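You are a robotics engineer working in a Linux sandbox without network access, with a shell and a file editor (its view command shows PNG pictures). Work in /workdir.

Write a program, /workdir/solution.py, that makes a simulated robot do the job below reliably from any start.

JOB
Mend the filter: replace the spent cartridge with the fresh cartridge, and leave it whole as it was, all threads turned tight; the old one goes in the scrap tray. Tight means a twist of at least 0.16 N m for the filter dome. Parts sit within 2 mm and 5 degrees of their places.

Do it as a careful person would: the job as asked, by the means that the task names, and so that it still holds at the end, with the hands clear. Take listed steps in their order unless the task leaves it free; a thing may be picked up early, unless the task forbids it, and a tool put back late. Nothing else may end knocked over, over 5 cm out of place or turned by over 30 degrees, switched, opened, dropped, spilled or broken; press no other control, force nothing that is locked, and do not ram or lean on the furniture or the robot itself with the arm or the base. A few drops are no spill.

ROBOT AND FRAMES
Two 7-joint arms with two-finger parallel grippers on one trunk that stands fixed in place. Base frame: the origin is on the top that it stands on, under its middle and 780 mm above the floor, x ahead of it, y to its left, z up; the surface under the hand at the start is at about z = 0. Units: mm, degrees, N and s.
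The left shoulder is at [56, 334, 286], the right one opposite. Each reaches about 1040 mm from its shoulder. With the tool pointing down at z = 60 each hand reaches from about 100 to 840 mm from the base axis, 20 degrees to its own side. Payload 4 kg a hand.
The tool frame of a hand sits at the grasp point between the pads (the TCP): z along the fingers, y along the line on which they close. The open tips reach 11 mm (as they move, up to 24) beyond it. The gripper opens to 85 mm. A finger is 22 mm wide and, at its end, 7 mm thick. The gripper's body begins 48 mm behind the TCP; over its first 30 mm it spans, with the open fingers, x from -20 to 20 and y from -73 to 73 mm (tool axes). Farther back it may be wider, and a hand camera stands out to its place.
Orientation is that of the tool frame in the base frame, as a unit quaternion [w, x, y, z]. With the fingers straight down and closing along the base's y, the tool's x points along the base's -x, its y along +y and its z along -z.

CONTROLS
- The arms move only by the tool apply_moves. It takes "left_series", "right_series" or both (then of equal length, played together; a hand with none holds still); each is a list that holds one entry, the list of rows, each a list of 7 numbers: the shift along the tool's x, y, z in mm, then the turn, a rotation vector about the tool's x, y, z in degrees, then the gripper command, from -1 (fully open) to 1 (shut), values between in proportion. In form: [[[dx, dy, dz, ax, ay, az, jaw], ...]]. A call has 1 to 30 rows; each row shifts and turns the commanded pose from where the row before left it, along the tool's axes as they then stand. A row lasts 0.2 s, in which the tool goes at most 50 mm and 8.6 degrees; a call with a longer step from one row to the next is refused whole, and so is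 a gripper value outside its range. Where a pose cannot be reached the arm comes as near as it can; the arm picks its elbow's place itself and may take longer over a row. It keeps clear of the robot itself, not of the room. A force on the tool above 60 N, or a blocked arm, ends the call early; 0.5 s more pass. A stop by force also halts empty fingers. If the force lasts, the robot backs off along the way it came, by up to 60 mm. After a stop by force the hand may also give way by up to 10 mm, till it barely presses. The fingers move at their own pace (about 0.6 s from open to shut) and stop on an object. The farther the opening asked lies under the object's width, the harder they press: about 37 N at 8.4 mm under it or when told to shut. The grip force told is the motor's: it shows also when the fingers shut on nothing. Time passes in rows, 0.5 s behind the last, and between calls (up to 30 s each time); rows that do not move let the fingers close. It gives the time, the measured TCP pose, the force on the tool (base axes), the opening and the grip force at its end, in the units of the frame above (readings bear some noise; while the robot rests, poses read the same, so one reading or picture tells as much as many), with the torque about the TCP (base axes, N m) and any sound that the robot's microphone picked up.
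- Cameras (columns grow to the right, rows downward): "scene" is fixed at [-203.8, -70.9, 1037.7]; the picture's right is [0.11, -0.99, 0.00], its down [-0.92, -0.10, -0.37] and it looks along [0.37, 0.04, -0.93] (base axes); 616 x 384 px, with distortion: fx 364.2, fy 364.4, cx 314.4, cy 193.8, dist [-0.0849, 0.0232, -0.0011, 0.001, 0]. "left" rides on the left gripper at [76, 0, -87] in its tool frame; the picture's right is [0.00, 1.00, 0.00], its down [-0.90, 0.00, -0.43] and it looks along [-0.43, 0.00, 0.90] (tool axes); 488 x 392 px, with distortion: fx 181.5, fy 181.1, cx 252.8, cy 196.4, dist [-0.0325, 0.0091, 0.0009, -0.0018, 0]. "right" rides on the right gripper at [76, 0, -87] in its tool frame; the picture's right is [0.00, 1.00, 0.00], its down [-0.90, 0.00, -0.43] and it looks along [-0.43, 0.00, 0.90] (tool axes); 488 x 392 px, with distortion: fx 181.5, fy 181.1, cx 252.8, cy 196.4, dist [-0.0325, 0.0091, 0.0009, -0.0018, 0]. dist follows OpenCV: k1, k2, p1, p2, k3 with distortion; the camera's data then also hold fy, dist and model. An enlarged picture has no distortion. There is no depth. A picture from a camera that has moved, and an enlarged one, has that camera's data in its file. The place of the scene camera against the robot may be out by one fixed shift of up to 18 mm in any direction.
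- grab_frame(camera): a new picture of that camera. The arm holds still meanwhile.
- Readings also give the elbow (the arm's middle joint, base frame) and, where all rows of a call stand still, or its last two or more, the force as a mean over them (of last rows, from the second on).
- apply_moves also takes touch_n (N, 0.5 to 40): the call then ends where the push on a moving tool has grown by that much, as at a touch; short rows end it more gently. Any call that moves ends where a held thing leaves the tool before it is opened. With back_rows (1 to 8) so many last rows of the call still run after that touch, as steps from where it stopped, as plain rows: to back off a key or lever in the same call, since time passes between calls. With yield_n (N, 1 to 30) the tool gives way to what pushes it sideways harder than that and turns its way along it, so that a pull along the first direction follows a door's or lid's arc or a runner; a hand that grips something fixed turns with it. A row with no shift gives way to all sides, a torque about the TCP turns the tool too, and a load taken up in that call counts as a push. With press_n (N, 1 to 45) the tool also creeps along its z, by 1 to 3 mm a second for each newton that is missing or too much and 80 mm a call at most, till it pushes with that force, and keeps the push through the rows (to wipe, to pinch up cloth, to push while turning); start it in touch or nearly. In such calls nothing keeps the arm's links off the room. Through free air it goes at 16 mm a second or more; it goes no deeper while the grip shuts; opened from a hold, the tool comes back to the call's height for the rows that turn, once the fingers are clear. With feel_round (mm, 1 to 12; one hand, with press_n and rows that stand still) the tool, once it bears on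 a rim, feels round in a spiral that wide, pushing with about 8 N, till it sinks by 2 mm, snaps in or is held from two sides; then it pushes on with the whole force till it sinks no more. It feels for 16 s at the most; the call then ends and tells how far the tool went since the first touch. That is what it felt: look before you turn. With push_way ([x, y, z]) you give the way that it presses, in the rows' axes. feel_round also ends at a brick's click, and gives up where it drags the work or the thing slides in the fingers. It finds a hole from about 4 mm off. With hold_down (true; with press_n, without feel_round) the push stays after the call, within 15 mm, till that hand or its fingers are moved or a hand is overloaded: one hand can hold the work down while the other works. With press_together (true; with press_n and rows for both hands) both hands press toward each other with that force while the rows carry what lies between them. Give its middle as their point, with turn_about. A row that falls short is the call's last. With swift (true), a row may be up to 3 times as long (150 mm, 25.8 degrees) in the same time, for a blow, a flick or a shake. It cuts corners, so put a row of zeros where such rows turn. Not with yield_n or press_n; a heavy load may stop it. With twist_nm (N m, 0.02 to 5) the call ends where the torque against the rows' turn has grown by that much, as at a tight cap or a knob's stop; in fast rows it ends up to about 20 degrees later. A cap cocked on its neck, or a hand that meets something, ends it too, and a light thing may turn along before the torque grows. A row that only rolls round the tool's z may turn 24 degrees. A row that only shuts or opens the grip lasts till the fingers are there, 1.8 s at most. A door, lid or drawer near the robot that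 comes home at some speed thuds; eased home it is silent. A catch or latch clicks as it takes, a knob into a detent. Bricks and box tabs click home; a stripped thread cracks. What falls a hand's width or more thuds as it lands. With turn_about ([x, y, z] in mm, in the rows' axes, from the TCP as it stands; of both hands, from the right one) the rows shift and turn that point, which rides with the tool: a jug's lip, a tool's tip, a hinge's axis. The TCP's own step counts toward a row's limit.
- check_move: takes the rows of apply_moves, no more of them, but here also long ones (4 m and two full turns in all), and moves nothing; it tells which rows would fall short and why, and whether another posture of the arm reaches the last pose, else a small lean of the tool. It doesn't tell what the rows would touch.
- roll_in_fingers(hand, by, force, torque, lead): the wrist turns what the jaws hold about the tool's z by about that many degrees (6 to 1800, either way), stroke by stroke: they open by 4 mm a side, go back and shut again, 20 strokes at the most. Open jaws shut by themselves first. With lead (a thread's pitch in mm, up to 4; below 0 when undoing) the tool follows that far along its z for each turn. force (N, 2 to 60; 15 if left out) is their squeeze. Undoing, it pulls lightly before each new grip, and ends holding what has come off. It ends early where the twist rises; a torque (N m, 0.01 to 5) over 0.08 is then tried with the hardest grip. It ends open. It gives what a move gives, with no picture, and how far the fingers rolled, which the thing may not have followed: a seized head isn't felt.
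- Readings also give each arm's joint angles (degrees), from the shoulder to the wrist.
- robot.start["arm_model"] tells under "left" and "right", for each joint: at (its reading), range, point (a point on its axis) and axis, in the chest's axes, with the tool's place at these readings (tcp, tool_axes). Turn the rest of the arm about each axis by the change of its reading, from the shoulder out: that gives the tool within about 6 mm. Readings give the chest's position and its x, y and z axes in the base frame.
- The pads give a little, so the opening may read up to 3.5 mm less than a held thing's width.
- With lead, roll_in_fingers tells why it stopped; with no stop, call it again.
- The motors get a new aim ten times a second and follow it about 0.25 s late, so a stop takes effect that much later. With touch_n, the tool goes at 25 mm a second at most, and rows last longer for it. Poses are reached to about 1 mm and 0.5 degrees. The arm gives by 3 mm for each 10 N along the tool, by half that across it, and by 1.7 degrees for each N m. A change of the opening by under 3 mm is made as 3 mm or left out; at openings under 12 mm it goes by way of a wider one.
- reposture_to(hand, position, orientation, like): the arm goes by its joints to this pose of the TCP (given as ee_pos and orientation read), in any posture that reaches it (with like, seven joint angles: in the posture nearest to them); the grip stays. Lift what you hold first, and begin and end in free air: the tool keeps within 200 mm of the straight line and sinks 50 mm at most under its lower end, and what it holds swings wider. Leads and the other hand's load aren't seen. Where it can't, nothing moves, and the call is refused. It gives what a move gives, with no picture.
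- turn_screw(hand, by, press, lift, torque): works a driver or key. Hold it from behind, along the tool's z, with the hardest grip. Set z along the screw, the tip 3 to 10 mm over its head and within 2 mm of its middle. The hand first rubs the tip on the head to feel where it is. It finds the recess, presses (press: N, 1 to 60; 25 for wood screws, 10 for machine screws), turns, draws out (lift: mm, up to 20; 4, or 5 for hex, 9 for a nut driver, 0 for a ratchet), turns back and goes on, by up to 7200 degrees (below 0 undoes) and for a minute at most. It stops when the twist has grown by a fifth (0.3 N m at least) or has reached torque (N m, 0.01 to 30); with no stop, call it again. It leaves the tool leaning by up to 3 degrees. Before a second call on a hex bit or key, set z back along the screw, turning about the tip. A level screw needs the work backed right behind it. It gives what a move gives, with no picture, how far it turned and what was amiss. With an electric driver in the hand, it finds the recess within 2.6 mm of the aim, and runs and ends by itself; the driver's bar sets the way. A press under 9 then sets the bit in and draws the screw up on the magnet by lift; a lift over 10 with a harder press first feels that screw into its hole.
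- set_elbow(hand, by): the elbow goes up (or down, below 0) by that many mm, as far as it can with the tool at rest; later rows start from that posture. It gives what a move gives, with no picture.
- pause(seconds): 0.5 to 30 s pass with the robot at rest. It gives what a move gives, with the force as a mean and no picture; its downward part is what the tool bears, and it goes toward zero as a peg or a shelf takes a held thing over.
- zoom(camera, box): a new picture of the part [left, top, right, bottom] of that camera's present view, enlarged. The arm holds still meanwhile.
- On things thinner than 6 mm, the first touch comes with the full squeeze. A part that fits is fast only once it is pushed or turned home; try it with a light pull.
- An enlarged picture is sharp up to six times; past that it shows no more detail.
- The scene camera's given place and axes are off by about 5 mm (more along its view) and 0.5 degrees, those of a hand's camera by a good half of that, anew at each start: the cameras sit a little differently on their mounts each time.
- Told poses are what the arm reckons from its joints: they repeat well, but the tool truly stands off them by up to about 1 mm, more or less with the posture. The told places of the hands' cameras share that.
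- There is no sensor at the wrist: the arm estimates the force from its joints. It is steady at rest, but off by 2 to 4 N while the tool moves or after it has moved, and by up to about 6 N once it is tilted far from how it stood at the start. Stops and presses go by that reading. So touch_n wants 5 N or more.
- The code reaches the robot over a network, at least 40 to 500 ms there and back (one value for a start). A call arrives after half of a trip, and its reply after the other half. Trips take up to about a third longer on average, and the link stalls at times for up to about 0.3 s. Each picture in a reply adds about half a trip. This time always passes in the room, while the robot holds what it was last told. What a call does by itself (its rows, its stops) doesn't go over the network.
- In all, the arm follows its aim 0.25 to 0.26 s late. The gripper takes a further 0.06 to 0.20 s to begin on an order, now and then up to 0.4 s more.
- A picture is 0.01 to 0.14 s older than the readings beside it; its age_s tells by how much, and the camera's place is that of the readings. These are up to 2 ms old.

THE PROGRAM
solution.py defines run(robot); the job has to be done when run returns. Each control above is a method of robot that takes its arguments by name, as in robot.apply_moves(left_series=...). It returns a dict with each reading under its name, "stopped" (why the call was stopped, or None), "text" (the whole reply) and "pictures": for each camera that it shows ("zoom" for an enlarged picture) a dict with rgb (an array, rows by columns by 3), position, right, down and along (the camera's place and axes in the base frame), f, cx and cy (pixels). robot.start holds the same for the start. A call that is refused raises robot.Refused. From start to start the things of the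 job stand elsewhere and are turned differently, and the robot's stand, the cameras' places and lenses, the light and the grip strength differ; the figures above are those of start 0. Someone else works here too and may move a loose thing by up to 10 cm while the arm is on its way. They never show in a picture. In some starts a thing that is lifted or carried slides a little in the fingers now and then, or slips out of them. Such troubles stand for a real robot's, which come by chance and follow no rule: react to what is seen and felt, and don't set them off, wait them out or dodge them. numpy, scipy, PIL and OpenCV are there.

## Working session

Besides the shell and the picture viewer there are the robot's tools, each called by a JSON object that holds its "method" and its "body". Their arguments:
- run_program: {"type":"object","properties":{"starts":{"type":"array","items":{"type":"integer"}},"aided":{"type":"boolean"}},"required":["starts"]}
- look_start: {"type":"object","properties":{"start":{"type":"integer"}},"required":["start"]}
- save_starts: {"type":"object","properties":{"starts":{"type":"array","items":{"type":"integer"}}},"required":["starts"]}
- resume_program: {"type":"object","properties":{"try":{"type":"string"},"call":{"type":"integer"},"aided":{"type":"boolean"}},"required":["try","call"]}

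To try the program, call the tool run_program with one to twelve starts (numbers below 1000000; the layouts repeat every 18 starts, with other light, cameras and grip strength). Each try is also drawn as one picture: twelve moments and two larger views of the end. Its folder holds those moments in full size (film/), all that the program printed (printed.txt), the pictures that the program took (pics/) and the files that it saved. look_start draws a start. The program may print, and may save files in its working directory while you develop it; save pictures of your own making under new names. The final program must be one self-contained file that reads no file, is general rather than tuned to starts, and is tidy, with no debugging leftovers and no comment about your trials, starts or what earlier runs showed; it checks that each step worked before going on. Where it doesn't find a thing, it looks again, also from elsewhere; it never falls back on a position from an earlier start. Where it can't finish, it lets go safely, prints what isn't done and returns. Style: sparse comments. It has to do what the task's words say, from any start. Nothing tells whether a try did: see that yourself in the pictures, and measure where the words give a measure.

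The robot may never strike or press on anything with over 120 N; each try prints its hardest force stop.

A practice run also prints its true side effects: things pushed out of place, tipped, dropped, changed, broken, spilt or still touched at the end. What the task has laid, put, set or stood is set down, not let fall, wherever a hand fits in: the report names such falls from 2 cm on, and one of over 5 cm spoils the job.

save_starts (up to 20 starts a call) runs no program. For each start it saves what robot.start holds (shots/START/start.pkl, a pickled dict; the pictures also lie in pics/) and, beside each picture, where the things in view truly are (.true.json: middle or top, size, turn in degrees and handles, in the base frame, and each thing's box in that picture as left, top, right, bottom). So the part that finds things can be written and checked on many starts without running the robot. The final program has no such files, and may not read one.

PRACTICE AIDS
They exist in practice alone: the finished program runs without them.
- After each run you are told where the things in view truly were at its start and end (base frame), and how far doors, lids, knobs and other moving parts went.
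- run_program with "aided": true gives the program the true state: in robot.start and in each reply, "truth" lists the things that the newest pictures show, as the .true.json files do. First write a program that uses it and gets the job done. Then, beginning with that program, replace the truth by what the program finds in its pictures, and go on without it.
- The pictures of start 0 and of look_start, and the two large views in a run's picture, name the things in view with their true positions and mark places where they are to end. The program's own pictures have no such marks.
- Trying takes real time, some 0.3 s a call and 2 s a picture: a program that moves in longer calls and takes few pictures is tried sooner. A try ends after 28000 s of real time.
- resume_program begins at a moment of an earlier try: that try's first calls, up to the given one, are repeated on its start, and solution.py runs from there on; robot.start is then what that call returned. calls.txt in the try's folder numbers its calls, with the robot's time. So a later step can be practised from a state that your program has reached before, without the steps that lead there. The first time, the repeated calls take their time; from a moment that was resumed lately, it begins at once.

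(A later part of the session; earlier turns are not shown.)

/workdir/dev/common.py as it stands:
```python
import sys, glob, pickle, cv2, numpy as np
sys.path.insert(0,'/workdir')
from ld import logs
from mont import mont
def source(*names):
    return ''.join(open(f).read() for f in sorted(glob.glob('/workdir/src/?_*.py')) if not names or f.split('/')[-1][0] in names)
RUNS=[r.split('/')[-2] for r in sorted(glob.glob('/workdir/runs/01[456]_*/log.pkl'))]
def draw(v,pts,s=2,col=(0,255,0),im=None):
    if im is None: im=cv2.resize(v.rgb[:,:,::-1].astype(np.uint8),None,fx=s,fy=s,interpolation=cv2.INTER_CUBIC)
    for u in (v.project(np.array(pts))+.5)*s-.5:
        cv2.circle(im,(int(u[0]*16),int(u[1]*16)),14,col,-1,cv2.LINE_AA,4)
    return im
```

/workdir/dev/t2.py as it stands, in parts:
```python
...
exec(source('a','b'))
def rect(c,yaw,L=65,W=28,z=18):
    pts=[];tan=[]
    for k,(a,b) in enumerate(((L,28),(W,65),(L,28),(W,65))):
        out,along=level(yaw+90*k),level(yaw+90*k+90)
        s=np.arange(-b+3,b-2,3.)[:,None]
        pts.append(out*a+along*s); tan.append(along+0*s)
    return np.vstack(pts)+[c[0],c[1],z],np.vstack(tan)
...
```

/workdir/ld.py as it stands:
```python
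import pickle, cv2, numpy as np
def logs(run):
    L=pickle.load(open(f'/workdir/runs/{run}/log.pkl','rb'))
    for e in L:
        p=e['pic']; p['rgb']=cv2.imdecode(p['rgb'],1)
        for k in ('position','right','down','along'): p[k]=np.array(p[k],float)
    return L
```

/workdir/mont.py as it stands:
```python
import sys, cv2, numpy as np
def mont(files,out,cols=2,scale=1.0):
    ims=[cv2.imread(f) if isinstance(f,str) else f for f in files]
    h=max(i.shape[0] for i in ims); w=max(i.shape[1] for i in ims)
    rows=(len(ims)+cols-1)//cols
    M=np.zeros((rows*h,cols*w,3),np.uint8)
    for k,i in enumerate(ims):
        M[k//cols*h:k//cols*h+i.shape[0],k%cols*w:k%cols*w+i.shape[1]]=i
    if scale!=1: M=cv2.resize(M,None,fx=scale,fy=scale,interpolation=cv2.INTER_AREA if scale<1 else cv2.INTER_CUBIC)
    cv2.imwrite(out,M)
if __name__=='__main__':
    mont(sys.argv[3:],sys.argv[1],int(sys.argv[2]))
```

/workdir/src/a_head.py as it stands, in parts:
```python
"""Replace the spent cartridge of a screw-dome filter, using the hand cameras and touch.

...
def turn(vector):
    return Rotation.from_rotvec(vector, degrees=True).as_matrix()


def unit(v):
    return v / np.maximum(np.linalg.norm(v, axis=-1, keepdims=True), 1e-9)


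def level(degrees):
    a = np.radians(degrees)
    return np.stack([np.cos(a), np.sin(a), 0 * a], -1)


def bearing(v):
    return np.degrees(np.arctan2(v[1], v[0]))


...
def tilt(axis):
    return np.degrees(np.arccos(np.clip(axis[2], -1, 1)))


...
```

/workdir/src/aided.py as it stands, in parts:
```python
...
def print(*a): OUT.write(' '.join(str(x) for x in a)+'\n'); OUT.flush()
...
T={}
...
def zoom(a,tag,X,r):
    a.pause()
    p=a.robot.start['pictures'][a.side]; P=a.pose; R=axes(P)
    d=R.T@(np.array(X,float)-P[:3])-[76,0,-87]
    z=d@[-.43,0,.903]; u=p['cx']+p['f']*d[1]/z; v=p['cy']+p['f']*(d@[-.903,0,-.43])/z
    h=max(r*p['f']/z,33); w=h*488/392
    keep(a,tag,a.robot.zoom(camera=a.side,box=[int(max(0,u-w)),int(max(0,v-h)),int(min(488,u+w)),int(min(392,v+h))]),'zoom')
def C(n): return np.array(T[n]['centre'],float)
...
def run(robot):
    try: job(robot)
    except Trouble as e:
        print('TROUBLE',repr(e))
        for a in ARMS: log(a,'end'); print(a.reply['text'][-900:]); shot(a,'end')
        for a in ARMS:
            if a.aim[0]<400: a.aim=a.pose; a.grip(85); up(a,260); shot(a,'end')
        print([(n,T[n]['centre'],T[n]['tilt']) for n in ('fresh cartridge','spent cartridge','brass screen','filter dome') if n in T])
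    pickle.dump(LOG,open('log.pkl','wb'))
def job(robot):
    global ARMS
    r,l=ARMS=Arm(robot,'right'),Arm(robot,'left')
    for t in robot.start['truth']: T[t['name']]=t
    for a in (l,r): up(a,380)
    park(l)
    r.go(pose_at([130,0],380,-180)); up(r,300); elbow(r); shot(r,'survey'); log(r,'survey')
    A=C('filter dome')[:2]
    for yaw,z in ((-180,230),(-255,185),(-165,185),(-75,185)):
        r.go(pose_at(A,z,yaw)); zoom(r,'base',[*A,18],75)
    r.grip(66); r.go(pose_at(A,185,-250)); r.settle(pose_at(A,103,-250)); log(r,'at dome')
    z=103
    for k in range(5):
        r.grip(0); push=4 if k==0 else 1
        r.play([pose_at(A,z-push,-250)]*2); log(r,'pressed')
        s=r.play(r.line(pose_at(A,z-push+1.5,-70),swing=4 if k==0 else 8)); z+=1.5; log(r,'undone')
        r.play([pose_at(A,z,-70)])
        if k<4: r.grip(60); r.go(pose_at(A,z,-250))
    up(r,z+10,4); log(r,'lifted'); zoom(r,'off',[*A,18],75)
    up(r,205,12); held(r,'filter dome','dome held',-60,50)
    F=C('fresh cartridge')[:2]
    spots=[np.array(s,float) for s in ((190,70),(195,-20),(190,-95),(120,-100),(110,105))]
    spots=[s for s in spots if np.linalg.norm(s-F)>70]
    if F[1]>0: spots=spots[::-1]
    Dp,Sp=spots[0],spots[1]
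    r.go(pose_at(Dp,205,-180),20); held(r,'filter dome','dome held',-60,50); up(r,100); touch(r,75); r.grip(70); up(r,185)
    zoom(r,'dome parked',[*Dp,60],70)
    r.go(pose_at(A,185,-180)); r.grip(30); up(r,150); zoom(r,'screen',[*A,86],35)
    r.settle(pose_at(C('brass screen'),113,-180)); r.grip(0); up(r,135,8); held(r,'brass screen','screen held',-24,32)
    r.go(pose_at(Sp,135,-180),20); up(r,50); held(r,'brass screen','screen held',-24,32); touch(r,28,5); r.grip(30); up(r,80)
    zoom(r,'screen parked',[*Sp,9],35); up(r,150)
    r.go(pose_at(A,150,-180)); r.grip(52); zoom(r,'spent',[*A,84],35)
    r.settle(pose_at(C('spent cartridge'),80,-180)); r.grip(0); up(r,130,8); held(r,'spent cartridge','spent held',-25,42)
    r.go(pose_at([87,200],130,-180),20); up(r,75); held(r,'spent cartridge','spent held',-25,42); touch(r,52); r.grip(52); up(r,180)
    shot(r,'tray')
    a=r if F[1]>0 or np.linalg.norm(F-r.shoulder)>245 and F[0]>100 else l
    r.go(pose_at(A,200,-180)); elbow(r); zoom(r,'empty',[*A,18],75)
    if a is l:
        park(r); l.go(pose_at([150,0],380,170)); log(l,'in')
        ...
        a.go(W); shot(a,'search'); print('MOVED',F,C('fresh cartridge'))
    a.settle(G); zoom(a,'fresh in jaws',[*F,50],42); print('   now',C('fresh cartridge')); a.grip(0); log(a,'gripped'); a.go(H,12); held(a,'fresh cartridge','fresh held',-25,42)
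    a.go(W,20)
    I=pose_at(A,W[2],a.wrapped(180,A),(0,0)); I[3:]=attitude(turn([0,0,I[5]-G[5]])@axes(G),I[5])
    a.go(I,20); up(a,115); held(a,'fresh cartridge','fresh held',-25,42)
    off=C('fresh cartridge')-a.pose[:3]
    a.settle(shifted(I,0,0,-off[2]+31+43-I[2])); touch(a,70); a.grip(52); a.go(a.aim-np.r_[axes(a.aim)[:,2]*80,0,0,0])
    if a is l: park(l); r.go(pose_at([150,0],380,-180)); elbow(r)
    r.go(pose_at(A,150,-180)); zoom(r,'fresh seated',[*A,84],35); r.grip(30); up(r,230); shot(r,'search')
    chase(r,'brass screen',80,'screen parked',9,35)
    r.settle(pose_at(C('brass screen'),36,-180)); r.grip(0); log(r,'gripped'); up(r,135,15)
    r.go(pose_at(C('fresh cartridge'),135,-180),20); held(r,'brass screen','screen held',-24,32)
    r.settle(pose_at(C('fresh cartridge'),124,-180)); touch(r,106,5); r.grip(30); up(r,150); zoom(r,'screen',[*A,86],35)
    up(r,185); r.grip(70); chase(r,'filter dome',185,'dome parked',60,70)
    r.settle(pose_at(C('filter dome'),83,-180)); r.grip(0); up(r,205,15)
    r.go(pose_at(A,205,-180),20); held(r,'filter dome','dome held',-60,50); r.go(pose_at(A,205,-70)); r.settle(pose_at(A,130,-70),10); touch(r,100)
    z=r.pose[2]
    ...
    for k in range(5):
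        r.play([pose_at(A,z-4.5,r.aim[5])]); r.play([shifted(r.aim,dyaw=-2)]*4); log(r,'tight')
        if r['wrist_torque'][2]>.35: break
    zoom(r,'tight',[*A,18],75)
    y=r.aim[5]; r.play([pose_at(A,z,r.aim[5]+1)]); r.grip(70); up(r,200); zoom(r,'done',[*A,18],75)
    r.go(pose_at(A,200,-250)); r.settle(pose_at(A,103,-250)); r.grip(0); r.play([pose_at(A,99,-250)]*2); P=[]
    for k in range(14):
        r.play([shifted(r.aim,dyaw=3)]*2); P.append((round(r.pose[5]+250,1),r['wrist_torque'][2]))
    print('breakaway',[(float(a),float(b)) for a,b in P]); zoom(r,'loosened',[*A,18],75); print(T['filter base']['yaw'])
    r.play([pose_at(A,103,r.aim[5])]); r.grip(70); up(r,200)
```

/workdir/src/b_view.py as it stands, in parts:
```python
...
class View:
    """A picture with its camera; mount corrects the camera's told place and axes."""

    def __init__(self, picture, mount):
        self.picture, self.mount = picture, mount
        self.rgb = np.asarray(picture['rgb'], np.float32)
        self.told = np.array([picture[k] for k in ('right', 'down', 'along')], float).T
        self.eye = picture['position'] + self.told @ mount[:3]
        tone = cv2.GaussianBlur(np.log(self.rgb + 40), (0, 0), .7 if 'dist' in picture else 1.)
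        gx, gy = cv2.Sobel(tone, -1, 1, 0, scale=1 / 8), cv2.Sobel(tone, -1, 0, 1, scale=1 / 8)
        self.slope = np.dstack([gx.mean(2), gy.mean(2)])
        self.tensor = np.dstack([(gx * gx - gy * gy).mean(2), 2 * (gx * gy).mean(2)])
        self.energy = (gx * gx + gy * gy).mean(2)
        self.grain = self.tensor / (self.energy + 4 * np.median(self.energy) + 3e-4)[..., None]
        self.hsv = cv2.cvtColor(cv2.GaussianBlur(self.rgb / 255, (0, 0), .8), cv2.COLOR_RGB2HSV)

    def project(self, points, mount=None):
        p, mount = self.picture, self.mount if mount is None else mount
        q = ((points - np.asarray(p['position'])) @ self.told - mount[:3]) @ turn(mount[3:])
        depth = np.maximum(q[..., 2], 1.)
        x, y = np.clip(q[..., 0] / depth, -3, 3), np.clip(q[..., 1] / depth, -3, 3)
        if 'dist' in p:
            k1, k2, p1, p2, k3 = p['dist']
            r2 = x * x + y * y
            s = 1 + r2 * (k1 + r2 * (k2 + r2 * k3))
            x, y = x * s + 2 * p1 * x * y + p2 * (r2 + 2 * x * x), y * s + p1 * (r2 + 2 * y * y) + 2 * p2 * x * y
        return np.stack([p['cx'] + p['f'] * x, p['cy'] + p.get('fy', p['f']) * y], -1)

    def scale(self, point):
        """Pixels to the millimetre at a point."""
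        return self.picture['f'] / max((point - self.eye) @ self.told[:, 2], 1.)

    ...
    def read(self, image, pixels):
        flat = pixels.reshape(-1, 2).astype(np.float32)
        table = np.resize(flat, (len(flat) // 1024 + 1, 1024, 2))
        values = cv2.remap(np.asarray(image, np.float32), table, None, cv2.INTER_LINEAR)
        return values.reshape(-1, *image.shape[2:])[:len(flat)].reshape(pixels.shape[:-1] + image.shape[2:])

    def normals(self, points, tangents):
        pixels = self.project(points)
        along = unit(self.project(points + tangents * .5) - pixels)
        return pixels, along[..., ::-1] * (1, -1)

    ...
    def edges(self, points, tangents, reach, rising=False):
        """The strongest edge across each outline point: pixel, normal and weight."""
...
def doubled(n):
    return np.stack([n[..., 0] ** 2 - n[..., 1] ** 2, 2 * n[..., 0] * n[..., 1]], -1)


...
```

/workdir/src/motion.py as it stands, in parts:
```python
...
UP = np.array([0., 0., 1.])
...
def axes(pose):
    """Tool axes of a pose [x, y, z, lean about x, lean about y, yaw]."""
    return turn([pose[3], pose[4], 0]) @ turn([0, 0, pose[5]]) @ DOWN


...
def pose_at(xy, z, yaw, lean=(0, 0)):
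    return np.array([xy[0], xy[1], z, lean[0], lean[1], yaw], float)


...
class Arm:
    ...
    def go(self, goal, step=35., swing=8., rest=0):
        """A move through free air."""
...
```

View /workdir/m1.png

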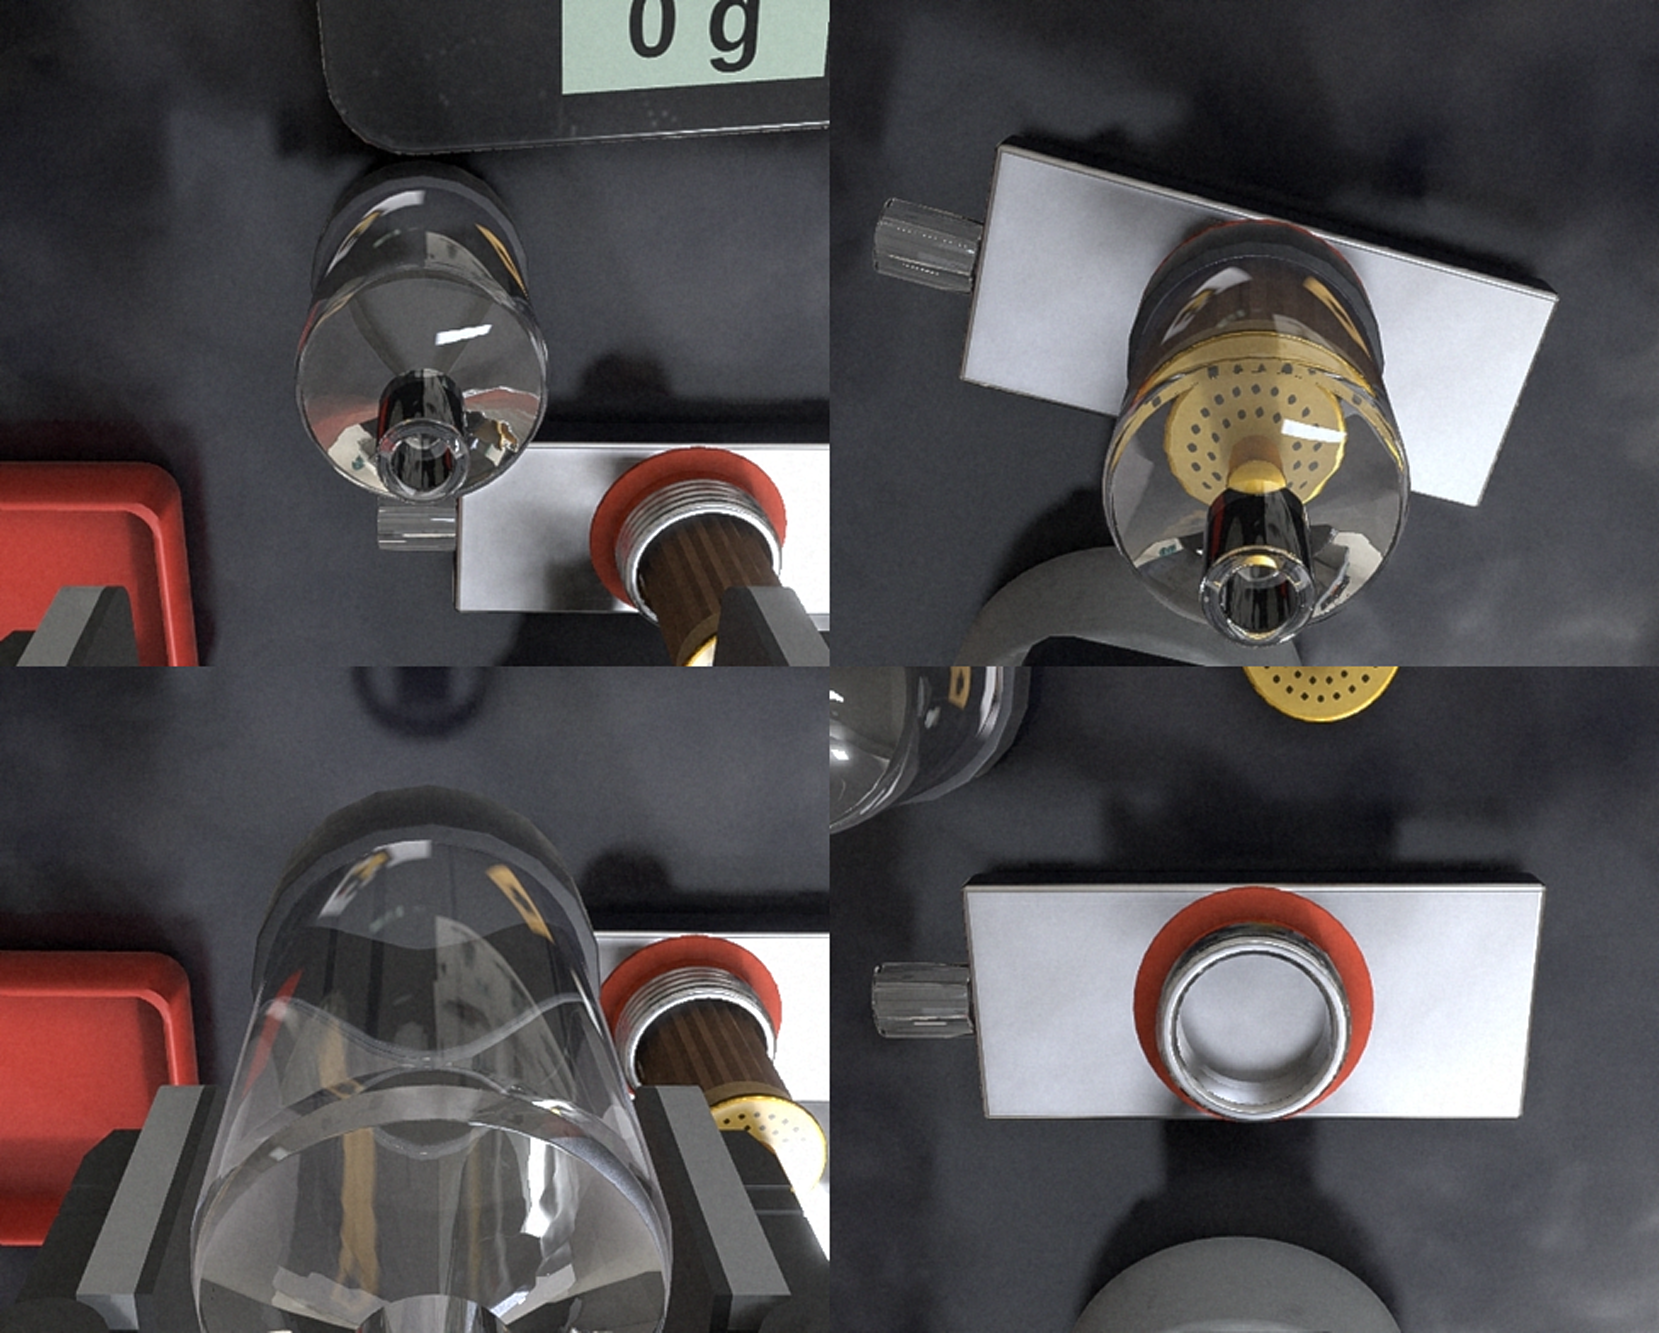

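```bash
cd /workdir && python3 - <<'E'
s=open('src/b_view.py').read()
s=s.replace('''    """A picture with its camera; mount corrects the camera's told place and axes."""

    def __init__(self, picture, mount):
        self.picture, self.mount = picture, mount
''','''    """A hand camera's picture. mount corrects the camera's place, its axes and the hand's tilt."""

    def __init__(self, picture, tcp, mount):
        self.picture, self.tcp, self.mount = picture, tcp, mount
''')
s=s.replace('''        q = ((points - np.asarray(p['position'])) @ self.told - mount[:3]) @ turn(mount[3:])
''','''        points = (points - self.tcp) @ turn([*mount[6:], 0]) + self.tcp
        q = ((points - np.asarray(p['position'])) @ self.told - mount[:3]) @ turn(mount[3:6])
''')
open('src/b_view.py','w').write(s)
E
cd dev && cat >> common.py <<'E'
np.set_printoptions(linewidth=200,suppress=True)
def V(e,m,g): return g['View'](e['pic'],e['pose'][:3],np.array(m,float))
E
cat > t4.py <<'E'
from common import *
exec(source('a','b')); G=globals()
def rect(c,yaw,L=64.5,W=27.5,z=17.5):
    pts=[];tan=[]
    for k,(a,b) in enumerate(((L,28),(W,65),(L,28),(W,65))):
        out,along=level(yaw+90*k),level(yaw+90*k+90)
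        s=np.arange(-b+3,b-2,3.)[:,None]
        pts.append(out*a+along*s); tan.append(along+0*s)
    return np.vstack(pts)+[c[0],c[1],z],np.vstack(tan)
def hidden(P,eye,c):
    t=np.arange(0,200,2.)[:,None,None]; Q=P+unit(eye-P)*t
    return ((np.hypot(Q[...,0]-c[0],Q[...,1]-c[1])<30)&(Q[...,2]<125)).any(0)
M={}
for r in RUNS:
    L=logs(r)
    es=[e for e in L if e['tag']=='base' and e['side']=='right']
    x=np.r_[90,np.zeros(8)]; c=[117,-5]
    for reach in (7,3,1.5,1):
        obs=[]
        for e in es:
            v=V(e,x[1:],G); P,T=rect(c,x[0]); ok=~hidden(P,v.eye,c)
            f,n,w=v.edges(P[ok],T[ok],reach,True); obs.append((v,ok,f,n,w))
        def res(x,pr=True):
            P,_=rect(c,x[0])
            return np.concatenate([((v.project(P[ok],x[1:])-f)*n).sum(1)*w/v.scale(P[0])*.3 for v,ok,f,n,w in obs]+([x[1:4]/3*.3,x[4:]/.35*.3] if pr else []))
        x=least_squares(res,x,loss='soft_l1',f_scale=reach*.25).x
    print(r,np.round(x,2)); M[r]=x[1:]
pickle.dump(M,open('mounts.pkl','wb'))
def radon(items,hs,rs,arc):
    A=np.zeros((len(hs),len(rs)))
    for v,foot in items:
        b=bearing(v.eye-foot); a=b+arc
        for i,h in enumerate(hs):
            P=foot+UP*h+level(a)[None]*rs[:,None,None]; T=level(a+90)[None]+0*P
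            u,n=v.normals(P,T); A[i]+=(v.read(v.grain,u)*doubled(n)).sum(-1).mean(-1)
    return A/len(items)
from scipy.ndimage import maximum_filter
def peaks(name,items,hs,rs,arc):
    A=radon(items,hs,rs,arc); m=(A==maximum_filter(A,(9,5)))&(A>.3)
    print(name,sorted([(round(float(A[i,j]),2),float(hs[i]),float(rs[j])) for i,j in zip(*np.nonzero(m))],reverse=True)[:14])
def items(tags,name,dz):
    out=[]
    for r in RUNS:
        for e in logs(r):
            if e['tag'] in tags and e['side']=='right' and name in e['truth']:
                c=np.array(e['truth'][name]['centre'],float)
                if name=='filter base': c[1]-=11
                out.append((V(e,M[r],G),c-UP*dz))
    return out
near=np.arange(-80,81,5.); full=np.arange(0,360,6.)
I=items(('base',),'filter dome',59); peaks('dome near',I,np.arange(-4,124,.5),np.arange(3,30,.25),near); peaks('dome full',I,np.arange(60,124,.5),np.arange(3,30,.25),full)
I=items(('screen','screen parked'),'brass screen',12); peaks('screen near',I,np.arange(-2,26,.5),np.arange(3,22,.25),near); peaks('screen full',I,np.arange(-2,26,.5),np.arange(3,22,.25),full)
I=items(('spent','fresh seated'),'spent cartridge',31)+items(('fresh seated',),'fresh cartridge',31); peaks('cart near',I,np.arange(40,66,.5),np.arange(3,22,.25),near); peaks('cart full',I,np.arange(40,66,.5),np.arange(3,22,.25),full)
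I=items(('empty',),'filter base',19); peaks('base full',I,np.arange(14,42,.5),np.arange(12,32,.25),full)
E
python3 t4.py | sed 's/  */ /g'
```

```text
014_start2 [89.64 -2.35 3.36 -0.29 0.83 0.02 0.05 -0.14 0.53]
014_start3 [89.79 0.33 2.09 2.62 0.29 -0.24 -0.09 -0.55 0. ]
015_start15 [90. 0.05 2.35 -0.31 0.57 -0.01 -0.01 -0.08 0.41]
015_start3 [89.78 0.75 2.39 2.37 0.33 -0.32 -0.13 -0.54 0.05]
015_start4 [89.71 0.19 1.48 5.28 -0.09 0.02 0.01 -0.25 -0.21]
015_start6 [89.68 -2.2 0.62 -3.82 -0.42 0.1 0.09 0.19 -0.42]
015_start8 [90.25 -2.33 1.03 4.12 0.3 0.13 0.1 0.42 0.42]
016_start19 [89.83 -2.82 5.81 -5.56 0.39 0. 0.05 0.13 0.67]
016_start23 [90. -2.9 -2.2 3.75 0.16 0.28 0.14 0.45 0.11]
016_start25 [90.01 -1.86 -2.83 -3.56 -0.1 0.45 0.2 0.64 -0.16]
016_start27 [89.86 -1.31 0.45 -3.51 -0.22 0.02 0.04 -0.22 -0.12]
016_start28 [90.22 1.63 5.23 -3.24 0.47 0.25 0.06 0.34 0.43]
016_start29 [89.6 2.23 5.04 -8.01 0.69 0. -0.03 -0.15 0.49]
016_start30 [89.68 0.73 0.35 -4.25 -0.19 0.15 0.05 0.13 -0.19]
016_start31 [90.3 -0.76 1.12 -0.73 0.08 -0.07 -0.02 -0.31 0.39]
016_start32 [89.76 -0.93 3.67 4.94 0.35 -0.22 -0.04 -0.4 0.37]
016_start34 [89.99 -1.15 3.44 0.42 -0.11 -0.03 -0. -0.46 -0.09]
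016_start35 [89.96 -2.37 -0.73 -7.16 -0.03 0.11 0.09 0.11 -0.3 ]
dome near [(0.75, 10.0, 27.5), (0.74, 5.0, 27.5), (0.74, -2.5, 27.5), (0.68, 78.5, 24.75), (0.66, 72.5, 23.25), (0.65, 23.0, 27.25), (0.6, 88.0, 24.5), (0.58, 22.0, 25.0), (0.51, 35.0, 26.75), (0.49, 10.5, 25.0), (0.49, 8.0, 24.5), (0.47, 118.5, 7.5), (0.46, 95.0, 23.5), (0.44, 101.5, 7.5)]
dome full [(0.58, 87.0, 24.25), (0.44, 118.5, 7.5), (0.39, 120.0, 5.0), (0.34, 61.0, 15.75), (0.31, 68.0, 22.25)]
screen near [(0.77, 8.5, 17.25), (0.62, 9.5, 6.0), (0.46, 24.5, 6.25)]
screen full [(0.78, 10.5, 17.5), (0.41, 25.5, 6.5), (0.4, 10.0, 6.25)]
cart near [(0.44, 63.0, 7.75), (0.37, 63.5, 16.0)]
cart full [(0.48, 62.0, 7.5), (0.41, 63.5, 15.75)]
base full [(0.92, 37.5, 20.25), (0.92, 20.5, 27.5), (0.85, 41.5, 18.5), (0.85, 32.0, 22.0), (0.66, 16.5, 15.75), (0.62, 22.0, 14.5), (0.6, 22.5, 17.0), (0.58, 15.5, 19.25), (0.57, 32.0, 24.0), (0.56, 25.5, 16.0), (0.56, 18.0, 21.5)]
```

```bash
cd /workdir && python3 - <<'E'
s=open('src/aided.py').read()
s=s[:s.index("    A=C('filter dome')[:2]")]+'''    A=C('filter dome')[:2]
    for z in (330,250,180):
        for yaw in (-255,-165,-75,15):
            if yaw==15 and z<200: continue
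            r.go(pose_at(A,z,yaw)); zoom(r,'base',[*A,40],80)
        r.go(pose_at(A,z,-75))
'''
open('dev/cal_exp.py','w').write(s)
E
cat src/motion.py dev/cal_exp.py > solution.py
```

```text
(no output)
```

{"method": "run_program", "body": {"starts": [2,19,25], "aided": true}}

```text
start 2: the program ran to its end; ended at 88 s after 46 calls; force stops 0; side effects: none; picture: runs/017_start2/film.png
truly, at the start (base frame, mm): fresh cartridge middle [0.0, -254.0, 31.0], turned -170.0 degrees; filter dome middle [117.0, -5.0, 79.0], turned -90.0 degrees; filter scrap top [87.0, 200.0, 4.0], turned -90.0 degrees; cleaner plug middle [648.0, -350.0, 150.0], turned -90.0 degrees; filter leaflet middle [357.0, -245.0, 115.0], turned -90.0 degrees; cleaner cord middle [616.0, -377.0, 36.0]; cleaner lid middle [498.0, -500.0, 124.0], turned to -0.0 degrees (shut 0.0, open 95.0); measuring jug middle [560.0, 220.0, 73.0], turned 78.0 degrees; funnel middle [555.0, 10.0, 63.0], turned -65.0 degrees; ultrasonic cleaner middle [490.0, -500.0, 61.0], turned -90.0 degrees; rinsing bowl middle [320.0, 220.0, 40.0], turned -90.0 degrees; kitchen scale middle [335.0, 15.0, 9.0], turned -86.0 degrees; cleaner power button middle [402.0, -525.0, 59.0], slid to -0.0 (shut 0.0, open 2.0); kitchen scale tare button middle [253.0, -46.0, 19.0], slid to -0.0 (shut 0.0, open 2.0); tarry glass downstem middle [238.0, -404.0, 8.0], turned -97.0 degrees; wide tarry glass bowl middle [300.0, -490.0, 27.0], turned -90.0 degrees
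truly, at the end (base frame, mm): fresh cartridge middle [0.0, -254.0, 31.0], turned -170.0 degrees; filter dome middle [117.0, -5.0, 79.0], turned -90.0 degrees; filter scrap top [87.0, 200.0, 4.0], turned -90.0 degrees; filter base middle [117.0, 6.0, 19.0], turned -90.0 degrees; kitchen scale tare button middle [253.0, -46.0, 19.0], slid to -0.0 (shut 0.0, open 2.0); cartridge stand middle [97.0, -175.0, 9.0], turned -90.0 degrees; scrap tray middle [87.0, 200.0, 14.0], turned -90.0 degrees; kitchen scale middle [335.0, 15.0, 9.0], turned -86.0 degrees; rinsing bowl middle [320.0, 220.0, 40.0], turned -90.0 degrees; filter leaflet middle [357.0, -245.0, 115.0], turned -90.0 degrees; measuring jug middle [560.0, 220.0, 73.0], turned 78.0 degrees
truly, parts that move: cleaner lid turns from 0 (shut) to 95 (open) degrees: -0 at the start, -0 to -0 on the way, -0 at the end; cleaner power button slides from 0 (shut) to 2 (open) mm: -0 at the start, -0 to -0 on the way, -0 at the end; kitchen scale tare button slides from 0 (shut) to 2 (open) mm: -0 at the start, -0 to -0 on the way, -0 at the end

start 19: the program ran to its end; ended at 85 s after 46 calls; force stops 0; side effects: none; picture: runs/017_start19/film.png
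truly, at the start (base frame, mm): fresh cartridge middle [192.0, -173.0, 31.0], turned 30.0 degrees; filter dome middle [117.0, -5.0, 79.0], turned -90.0 degrees; filter scrap top [87.0, 200.0, 4.0], turned -90.0 degrees; filter leaflet middle [357.0, -245.0, 115.0], turned -90.0 degrees; measuring jug middle [560.0, 220.0, 73.0], turned 78.0 degrees; rinsing bowl middle [320.0, 220.0, 40.0], turned -90.0 degrees; cleaner plug middle [648.0, -350.0, 150.0], turned -90.0 degrees; funnel middle [555.0, 10.0, 63.0], turned -65.0 degrees; kitchen scale middle [335.0, 15.0, 9.0], turned -86.0 degrees; kitchen scale tare button middle [253.0, -46.0, 19.0], slid to -0.0 (shut 0.0, open 2.0); cleaner cord middle [616.0, -377.0, 36.0]; cleaner lid middle [498.0, -500.0, 124.0], turned to -0.0 degrees (shut 0.0, open 95.0); tarry glass downstem middle [238.0, -404.0, 8.0], turned -97.0 degrees; ultrasonic cleaner middle [490.0, -500.0, 61.0], turned -90.0 degrees; cartridge stand middle [97.0, -175.0, 9.0], turned -90.0 degrees; wide tarry glass bowl middle [300.0, -490.0, 27.0], turned -90.0 degrees
truly, at the end (base frame, mm): fresh cartridge middle [192.0, -173.0, 31.0], turned 30.0 degrees; filter dome middle [117.0, -5.0, 79.0], turned -90.0 degrees; filter scrap top [87.0, 200.0, 4.0], turned -90.0 degrees; filter base middle [117.0, 6.0, 19.0], turned -90.0 degrees; kitchen scale tare button middle [253.0, -46.0, 19.0], slid to -0.0 (shut 0.0, open 2.0); cartridge stand middle [97.0, -175.0, 9.0], turned -90.0 degrees; scrap tray middle [87.0, 200.0, 14.0], turned -90.0 degrees; kitchen scale middle [335.0, 15.0, 9.0], turned -86.0 degrees; rinsing bowl middle [320.0, 220.0, 40.0], turned -90.0 degrees; filter leaflet middle [357.0, -245.0, 115.0], turned -90.0 degrees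; measuring jug middle [560.0, 220.0, 73.0], turned 78.0 degrees
truly, parts that move: kitchen scale tare button slides from 0 (shut) to 2 (open) mm: -0 at the start, -0 to -0 on the way, -0 at the end; cleaner lid turns from 0 (shut) to 95 (open) degrees: -0 at the start, -0 to -0 on the way, -0 at the end

start 25: the program ran to its end; ended at 82 s after 46 calls; force stops 0; side effects: none; picture: runs/017_start25/film.png
truly, at the start (base frame, mm): fresh cartridge middle [168.0, -108.0, 31.0], turned 67.0 degrees; filter dome middle [117.0, -5.0, 79.0], turned -90.0 degrees; filter scrap top [87.0, 200.0, 4.0], turned -90.0 degrees; filter leaflet middle [357.0, -245.0, 115.0], turned -90.0 degrees; measuring jug middle [560.0, 220.0, 73.0], turned 78.0 degrees; rinsing bowl middle [320.0, 220.0, 40.0], turned -90.0 degrees; cleaner plug middle [648.0, -350.0, 150.0], turned -90.0 degrees; funnel middle [555.0, 10.0, 63.0], turned -65.0 degrees; kitchen scale tare button middle [253.0, -46.0, 19.0], slid to -0.0 (shut 0.0, open 2.0); kitchen scale middle [335.0, 15.0, 9.0], turned -86.0 degrees; cleaner cord middle [616.0, -377.0, 36.0]; cleaner lid middle [498.0, -500.0, 124.0], turned to -0.0 degrees (shut 0.0, open 95.0); tarry glass downstem middle [238.0, -404.0, 8.0], turned -97.0 degrees; ultrasonic cleaner middle [490.0, -500.0, 61.0], turned -90.0 degrees; cartridge stand middle [97.0, -175.0, 9.0], turned -90.0 degrees; wide tarry glass bowl middle [300.0, -490.0, 27.0], turned -90.0 degrees
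truly, at the end (base frame, mm): fresh cartridge middle [168.0, -108.0, 31.0], turned 67.0 degrees; filter dome middle [117.0, -5.0, 79.0], turned -90.0 degrees; filter scrap top [87.0, 200.0, 4.0], turned -90.0 degrees; filter base middle [117.0, 6.0, 19.0], turned -90.0 degrees; kitchen scale tare button middle [253.0, -46.0, 19.0], slid to -0.0 (shut 0.0, open 2.0); cartridge stand middle [97.0, -175.0, 9.0], turned -90.0 degrees; scrap tray middle [87.0, 200.0, 14.0], turned -90.0 degrees; kitchen scale middle [335.0, 15.0, 9.0], turned -86.0 degrees; rinsing bowl middle [320.0, 220.0, 40.0], turned -90.0 degrees; filter leaflet middle [357.0, -245.0, 115.0], turned -90.0 degrees; measuring jug middle [560.0, 220.0, 73.0], turned 78.0 degrees
truly, parts that move: kitchen scale tare button slides from 0 (shut) to 2 (open) mm: -0 at the start, -0 to -0 on the way, -0 at the end; cleaner lid turns from 0 (shut) to 95 (open) degrees: -0 at the start, -0 to -0 on the way, -0 at the end
```

```bash
cd /workdir/dev && python3 - <<'E'
s=open('t2.py').read()
s=s[:s.index('for r in RUNS')].replace('L=65,W=28,z=18','L=64.5,W=27.5,z=18')+'''
for r in ('017_start2','017_start19','017_start25'):
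    L=logs(r)
    es=[e for e in L if e['tag']=='base' and e['side']=='right']
    out=[]
    for e in es:
        x=np.r_[117,-5,90,18]
        v=V(e,np.zeros(8),globals())
        for reach in (8,3,1.5,1):
            P,T=rect(x[:2],x[2],z=x[3]); ok=~hidden(P,v.eye,x[:2]); f,n,w=v.edges(P[ok],T[ok],reach,True)
            x=least_squares(lambda x:((v.project(rect(x[:2],x[2],z=x[3])[0][ok])-f)*n).sum(1)*w/v.scale(P[0]),x,loss='soft_l1',f_scale=reach*.25).x
        out.append(x-[117,-5,90,18])
    print(r)
    for k in (0,4,8):
        o=out[k:k+4]; print(*[np.round(a,1) for a in o],'|',np.round((o[0]+o[2])/2,1),np.round((o[1]+o[3])/2,1) if len(o)>3 else '')
'''
open('t5.py','w').write(s)
E
python3 t5.py | sed 's/  */ /g'
```

```text
017_start2
[-0.8 0.8 -0.4 -0.4] [ 1. -2.5 -0.3 -0.9] [ 4.1 -0.6 -0.3 0.2] [ 1.9 2.8 -0.2 0.4] | [ 1.7 0.1 -0.3 -0.1] [ 1.5 0.1 -0.2 -0.3]
[-0.6 0.8 -0.3 -0.4] [ 1.2 -2.2 -0.3 -1. ] [ 3.7 -0.5 -0.3 1.3] [ 2. 2.4 -0.1 -0.7] | [ 1.5 0.1 -0.3 0.5] [ 1.6 0.1 -0.2 -0.8]
[-0.3 0.7 -0.5 -0.1] [ 1.4 -1.7 -0.2 -1.6] [ 3.5 0.1 -0.3 1.1] | [ 1.6 0.4 -0.4 0.5] 
017_start19
[-0.4 -3.4 -0.1 -7.3] [ 4.8 -3. -0.2 -8.7] [ 4.4 1.6 -0.2 -6.7] [-0.4 1.8 -0.1 -6.2] | [ 2. -0.9 -0.2 -7. ] [ 2.2 -0.6 -0.1 -7.5]
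[ 0.1 -2.7 -0.5 -7.7] [ 4.2 -3. -0.1 -8.5] [ 4.4 1.4 -0.2 -6.4] [-0.2 1.5 -0. -6.5] | [ 2.3 -0.6 -0.3 -7.1] [ 2. -0.7 -0.1 -7.5]
[-0.3 -2.1 -0.4 -7.4] [ 3.4 -2.9 -0.2 -7.9] [ 4.3 1.1 -0. -6.3] | [ 2. -0.5 -0.2 -6.9] 
017_start25
[-1.1 1.4 -0. -2.1] [-4.2 -2.6 -0. -2.8] [-0.2 -5.8 -0.1 -1.7] [ 2.6 -1.8 0. -1.8] | [-0.6 -2.2 -0.1 -1.9] [-0.8 -2.2 -0. -2.3]
[-0.9 1.4 -0.4 -2.1] [-4. -2.5 -0. -3. ] [-0.2 -5.2 0. -1.1] [ 2.6 -1.7 0.1 -2. ] | [-0.5 -1.9 -0.2 -1.6] [-0.7 -2.1 0. -2.5]
[-1.1 1.6 -0. -1.9] [-4. -2.6 0. -2.7] [-0.1 -5.4 -0.1 -2.1] | [-0.6 -1.9 -0.1 -2. ] 
```

```bash
cd /workdir/dev && cat > t6.py <<'E'
from common import *
exec(open('../src/motion.py').read())
for r in ('017_start2','017_start19','017_start25'):
    print(r)
    for e in logs(r)[1:9]:
        R=axes(e['pose']); p=e['pic']
        print(e['pose'].round(1),(R.T@(p['position']-e['pose'][:3])).round(2),(R.T@p['along']).round(4),(R.T@p['right']).round(4),p['f'],p['cx'],p['cy'])
E
python3 t6.py | sed 's/  */ /g'; grep -E "held" ../runs/016_start19/log.txt ../runs/016_start25/log.txt | cut -d: -f2
```

```text
017_start2
[ 117.6 -5.4 330. -0.2 -0. -255.5] [ 75.5 -1.73 -86.79] [-0.429 0.0003 0.9033] [ 0.0006 1. -0.0001] 898.7 244.8 423.3
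[ 117.2 -5.2 329.7 -0.1 0.2 -165.2] [ 78.04 -0.65 -86.53] [-0.4311 0.0014 0.9023] [-0.0005 1. -0.0018] 894.8 247.3 427.3
[116.7 -5. 329.8 -0.2 -0. -75.3] [ 76.77 1.57 -86.52] [-0.4321 0.0016 0.9018] [ 0.0011 0.9999 -0.0013] 898.7 244.8 428.3
[117.2 -4.2 330. 0.1 -0.1 14.8] [ 74.8 0.54 -86.97] [-0.43 -0.0015 0.903 ] [0.0006 1. 0.0018] 898.7 249.8 428.3
[ 117.5 -5. 249.9 0. 0.3 -255.2] [ 75.8 -1.41 -86.65] [-0.4289 0.0001 0.9033] [0.0011 1. 0.0003] 730.2 246.5 344.6
[ 117.1 -5.4 250. -0.1 -0. -165.2] [ 77.82 -0.44 -87.12] [-0.4294 0.0014 0.9031] [-0.0005 1. -0.0017] 730.2 246.5 344.6
[117.4 -5.4 250.2 -0.1 -0.2 -75.2] [ 76.72 1.62 -86.94] [-0.4321 -0.0006 0.9019] [0.0003 1. 0.0008] 722.5 246.5 345.0
[117.4 -5.2 250.2 -0. 0.3 15.1] [ 74.74 0.57 -86.76] [-0.4311 -0.0021 0.9022] [0.0004 1.0001 0.0026] 730.5 246.5 340.7
017_start19
[ 117.1 -5.2 329.4 0.1 -0.1 -255.1] [ 77.16 -0.84 -86.79] [-0.4301 0.0006 0.9028] [0.0018 1. 0.0001] 898.7 244.8 428.3
[ 116.7 -4.7 329.4 -0. 0.1 -165.1] [ 77.27 0.65 -87.05] [-0.4289 0.0001 0.9034] [-0.0001 1. -0.0002] 898.7 244.8 428.3
[117.3 -4.6 329.6 0.1 0.1 -75. ] [ 75.08 0.66 -86.88] [-0.4298 0.0009 0.9029] [ 0.0009 1. -0.0005] 898.7 244.8 423.3
[116.9 -4.5 329.8 0.3 0. 14.7] [ 75.33 -0.79 -86.76] [-0.4306 -0.0011 0.9026] [0.0013 1.0001 0.0017] 898.7 249.8 428.3
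[ 117.5 -5.2 249.9 0. -0. -255. ] [ 76.91 -0.78 -87. ] [-0.429 -0.0013 0.9033] [-0.0001 0.9999 0.0014] 723.2 244.4 341.3
[ 117.1 -4.9 249.5 0.2 0. -164.9] [ 77.24 0.65 -86.76] [-0.4297 0.0009 0.9029] [ 0.0003 1. -0.0009] 723.2 242.4 341.3
[116.7 -5. 250. 0.3 -0. -75. ] [ 75.54 0.79 -86.9 ] [-0.4318 0.0004 0.902 ] [ 0.0005 1. -0.0002] 730.5 246.5 340.7
[116.8 -4.6 250.4 -0.1 -0. 15.1] [ 75.6 -1.27 -86.58] [-0.4318 0.0007 0.902 ] [ 0.001 1. -0.0004] 730.2 246.5 344.6
017_start25
[ 117.7 -5.3 330.1 0. -0.2 -254.8] [ 77.59 0.73 -86.77] [-0.4297 0.0023 0.903 ] [ 0.0018 1. -0.0017] 898.7 242.2 423.3
[ 117.2 -4.9 329.8 -0.2 0.1 -165.1] [ 75.69 1.31 -86.69] [-0.4325 0.0015 0.9017] [ 0.0011 1. -0.0012] 898.7 249.8 428.3
[116.8 -5. 330.1 -0.2 -0. -74.7] [ 74.61 -0.84 -86.71] [-0.4312 -0.0004 0.9023] [0.0009 1. 0.0008] 898.7 244.8 428.3
[116.7 -5.2 329.7 -0.1 -0. 15.1] [ 77.02 -1.51 -87.08] [-0.4296 -0.0005 0.9031] [-0.0002 1. 0.0003] 898.7 244.8 423.3
[ 117.7 -5.1 250.2 -0.2 0.1 -254.9] [ 77.78 0.72 -87.01] [-0.4275 0.0021 0.904 ] [ 0.0012 0.9999 -0.0017] 730.5 246.5 340.7
[ 117. -5. 250.3 -0.1 0.1 -165.1] [ 75.71 1.57 -86.87] [-0.4304 0.0013 0.9026] [ 0.0014 1. -0.0009] 730.2 246.5 344.6
[117.4 -4.9 250.3 0.2 -0.1 -75.3] [ 74.93 -0.8 -87.02] [-0.4309 -0.0004 0.9025] [0.0008 1. 0.0009] 723.2 246.5 341.3
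[117.2 -4.7 249.9 -0.3 -0. 14.9] [ 77.17 -1.69 -86.93] [-0.4293 0.0008 0.9032] [ 0.0011 1. -0.0003] 730.2 242.4 344.6
    dome held filter dome [ -0.2   0.2 -23.8] 0
    dome held filter dome [ -0.5  -0.1 -24. ] 0
    screen held brass screen [ -0.3   0.2 -24.3] 0
    screen held brass screen [ -0.8   0.  -24.4] 0
    spent held spent cartridge [  0.    0.4 -27.1] 0
    spent held spent cartridge [  0.    0.2 -27.6] 0
    fresh held fresh cartridge [  0.1  -0.2 -25.1] 0
    fresh held fresh cartridge [  0.2   0.1 -25.2] 0
    screen held brass screen [  1.1   0.1 -24.2] 0
    dome held filter dome [  0.1   0.2 -24.6] 0
    dome held filter dome [  0.2  -0.9 -23.9] 0
    dome held filter dome [ -0.8  -0.4 -23.7] 0
    screen held brass screen [ -0.3  -0.2 -23.8] 0
    screen held brass screen [  0.1  -0.1 -23.9] 0
    spent held spent cartridge [  0.1   0.5 -26.8] 0
    spent held spent cartridge [  0.    0.1 -26. ] 0
    fresh held fresh cartridge [  0.2   0.4 -24.6] 0
    fresh held fresh cartridge [ -0.1   0.4 -20. ] 0
    screen held brass screen [ -0.4  -0.2 -23.9] 0
    dome held filter dome [ -0.2   0.1 -23.8] 0
```

```bash
cd /workdir && python3 - <<'E'
s=open('src/b_view.py').read()
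s=s.replace('''"""A hand camera's picture. mount corrects the camera's place, its axes and the hand's tilt."""''','''"""A hand camera's picture. mount is the lens's offset from the TCP and a small turn, in its axes."""''')
s=s.replace('''        points = (points - self.tcp) @ turn([*mount[6:], 0]) + self.tcp
        q = ((points - np.asarray(p['position'])) @ self.told - mount[:3]) @ turn(mount[3:6])
''','''        q = ((points - self.tcp) @ self.told - mount[:3]) @ turn(mount[3:])
''')
s=s.replace("self.eye = picture['position'] + self.told @ mount[:3]","self.eye = tcp + self.told @ mount[:3]")
open('src/b_view.py','w').write(s)
s=open('dev/t4.py').read()
s=s.replace("x=np.r_[90,np.zeros(8)]; c=[117,-5]","N=np.r_[0,-31.2,-111.2,0,0,0]; x=np.r_[90,N,117,-5]")
s=s.replace("v=V(e,x[1:],G); P,T=rect(c,x[0]); ok=~hidden(P,v.eye,c)","v=V(e,x[1:7],G); P,T=rect(x[7:],x[0]); ok=~hidden(P,v.eye,x[7:])")
s=s.replace("P,_=rect(c,x[0])","P,_=rect(x[7:],x[0])").replace("v.project(P[ok],x[1:])","v.project(P[ok],x[1:7])").replace("[x[1:4]/3*.3,x[4:]/.35*.3]","[(x[1:4]-N[:3])/3*.3,x[4:7]/.35*.3]")
s=s.replace("print(r,np.round(x,2)); M[r]=x[1:]","print(r,np.round(x-np.r_[90,N,117,-5],2)); M[r]=x[1:7]")
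s=s.replace("z=17.5","z=18")
open('dev/t4.py','w').write(s)
E
cd dev; python3 t4.py | sed 's/  */ /g'
```

```text
014_start2 [-0.29 -1.23 -0.46 -1.57 0.03 -0.17 -0.05 0.1 -0.39]
014_start3 [-0.2 -1.27 0.43 1.63 -0.07 0.09 0.07 0.25 -0.04]
015_start15 [-0.05 -0.52 1.21 -0.96 0.33 0.07 0.05 0.06 0.33]
015_start3 [-0.25 -1.35 1.56 2.1 0.22 0.11 0.08 0.27 -0.02]
015_start4 [-0.26 0.08 1.94 4.88 0.04 0.02 0.02 0.21 -0.29]
015_start6 [-0.36 -2.21 2.02 -3.98 -0.05 0.13 0.1 0.13 -0.26]
015_start8 [ 0.26 -0.65 -0.03 3.7 0.12 -0.2 -0.06 -0.06 -0.1 ]
016_start19 [-0.22 -2.7 3.7 -6.36 -0.02 -0.02 0.03 0.94 -0.02]
016_start23 [-0.02 -1.43 -2.28 3.25 0.15 0.01 0.02 0.41 -0.13]
016_start25 [-0.05 0.18 -2.05 -3.87 0.09 0.05 0.02 -0.14 -0.17]
016_start27 [-0.16 -2.17 0.76 -4.02 -0.13 0.16 0.11 0.58 -0.5 ]
016_start28 [ 0.16 2.63 3.29 -4.03 0.07 0.07 0. 0.21 -0.03]
016_start29 [-0.43 1.05 2.72 -9.08 0.19 0.25 0.07 -0.2 -0.04]
016_start30 [-0.28 1.04 1.5 -4.18 0.11 0.08 0.01 0.49 0.08]
016_start31 [ 0.27 -2.68 0.42 -1.07 -0.06 0.36 0.17 -0.21 -0.2 ]
016_start32 [-0.18 -1.08 1.85 4.35 -0.03 -0.17 -0.04 -0. 0.49]
016_start34 [ 0.06 -1.56 3.07 0.23 -0.14 0.07 0.05 0.11 0.26]
016_start35 [-0.06 -1.96 1.19 -7.64 0.41 0.02 0.05 0.17 0.43]
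dome near [(0.74, 5.5, 27.5), (0.73, 80.0, 25.0), (0.73, 11.0, 27.5), (0.65, 89.5, 24.75), (0.64, 23.5, 27.5), (0.62, 119.5, 7.75), (0.6, 72.5, 25.0), (0.6, 64.0, 23.0), (0.58, 22.5, 25.0), (0.53, 102.0, 7.25), (0.53, 93.0, 23.0), (0.52, 97.5, 7.75), (0.51, 32.0, 26.75), (0.48, 69.0, 3.75)]
dome full [(0.61, 88.0, 24.5), (0.59, 84.0, 25.5), (0.55, 119.5, 7.75), (0.55, 91.0, 22.5), (0.5, 120.0, 5.0), (0.36, 61.0, 16.0), (0.32, 98.0, 5.75), (0.31, 110.0, 3.0), (0.31, 95.0, 7.0), (0.31, 68.0, 22.25), (0.3, 74.0, 23.75)]
screen near [(0.79, 9.5, 17.5), (0.67, 10.5, 6.25), (0.54, 25.5, 6.25)]
screen full [(0.82, 10.5, 17.75), (0.51, 25.5, 6.25), (0.43, 11.0, 6.5)]
cart near [(0.48, 63.5, 7.75), (0.43, 63.5, 15.75)]
cart full [(0.5, 62.5, 7.5), (0.49, 64.0, 15.75)]
base full [(0.89, 20.5, 27.5), (0.88, 38.0, 20.25), (0.84, 41.5, 18.25), (0.82, 31.0, 21.75), (0.65, 16.0, 16.0), (0.61, 20.5, 14.75), (0.57, 16.5, 19.0), (0.56, 21.5, 17.25)]
```

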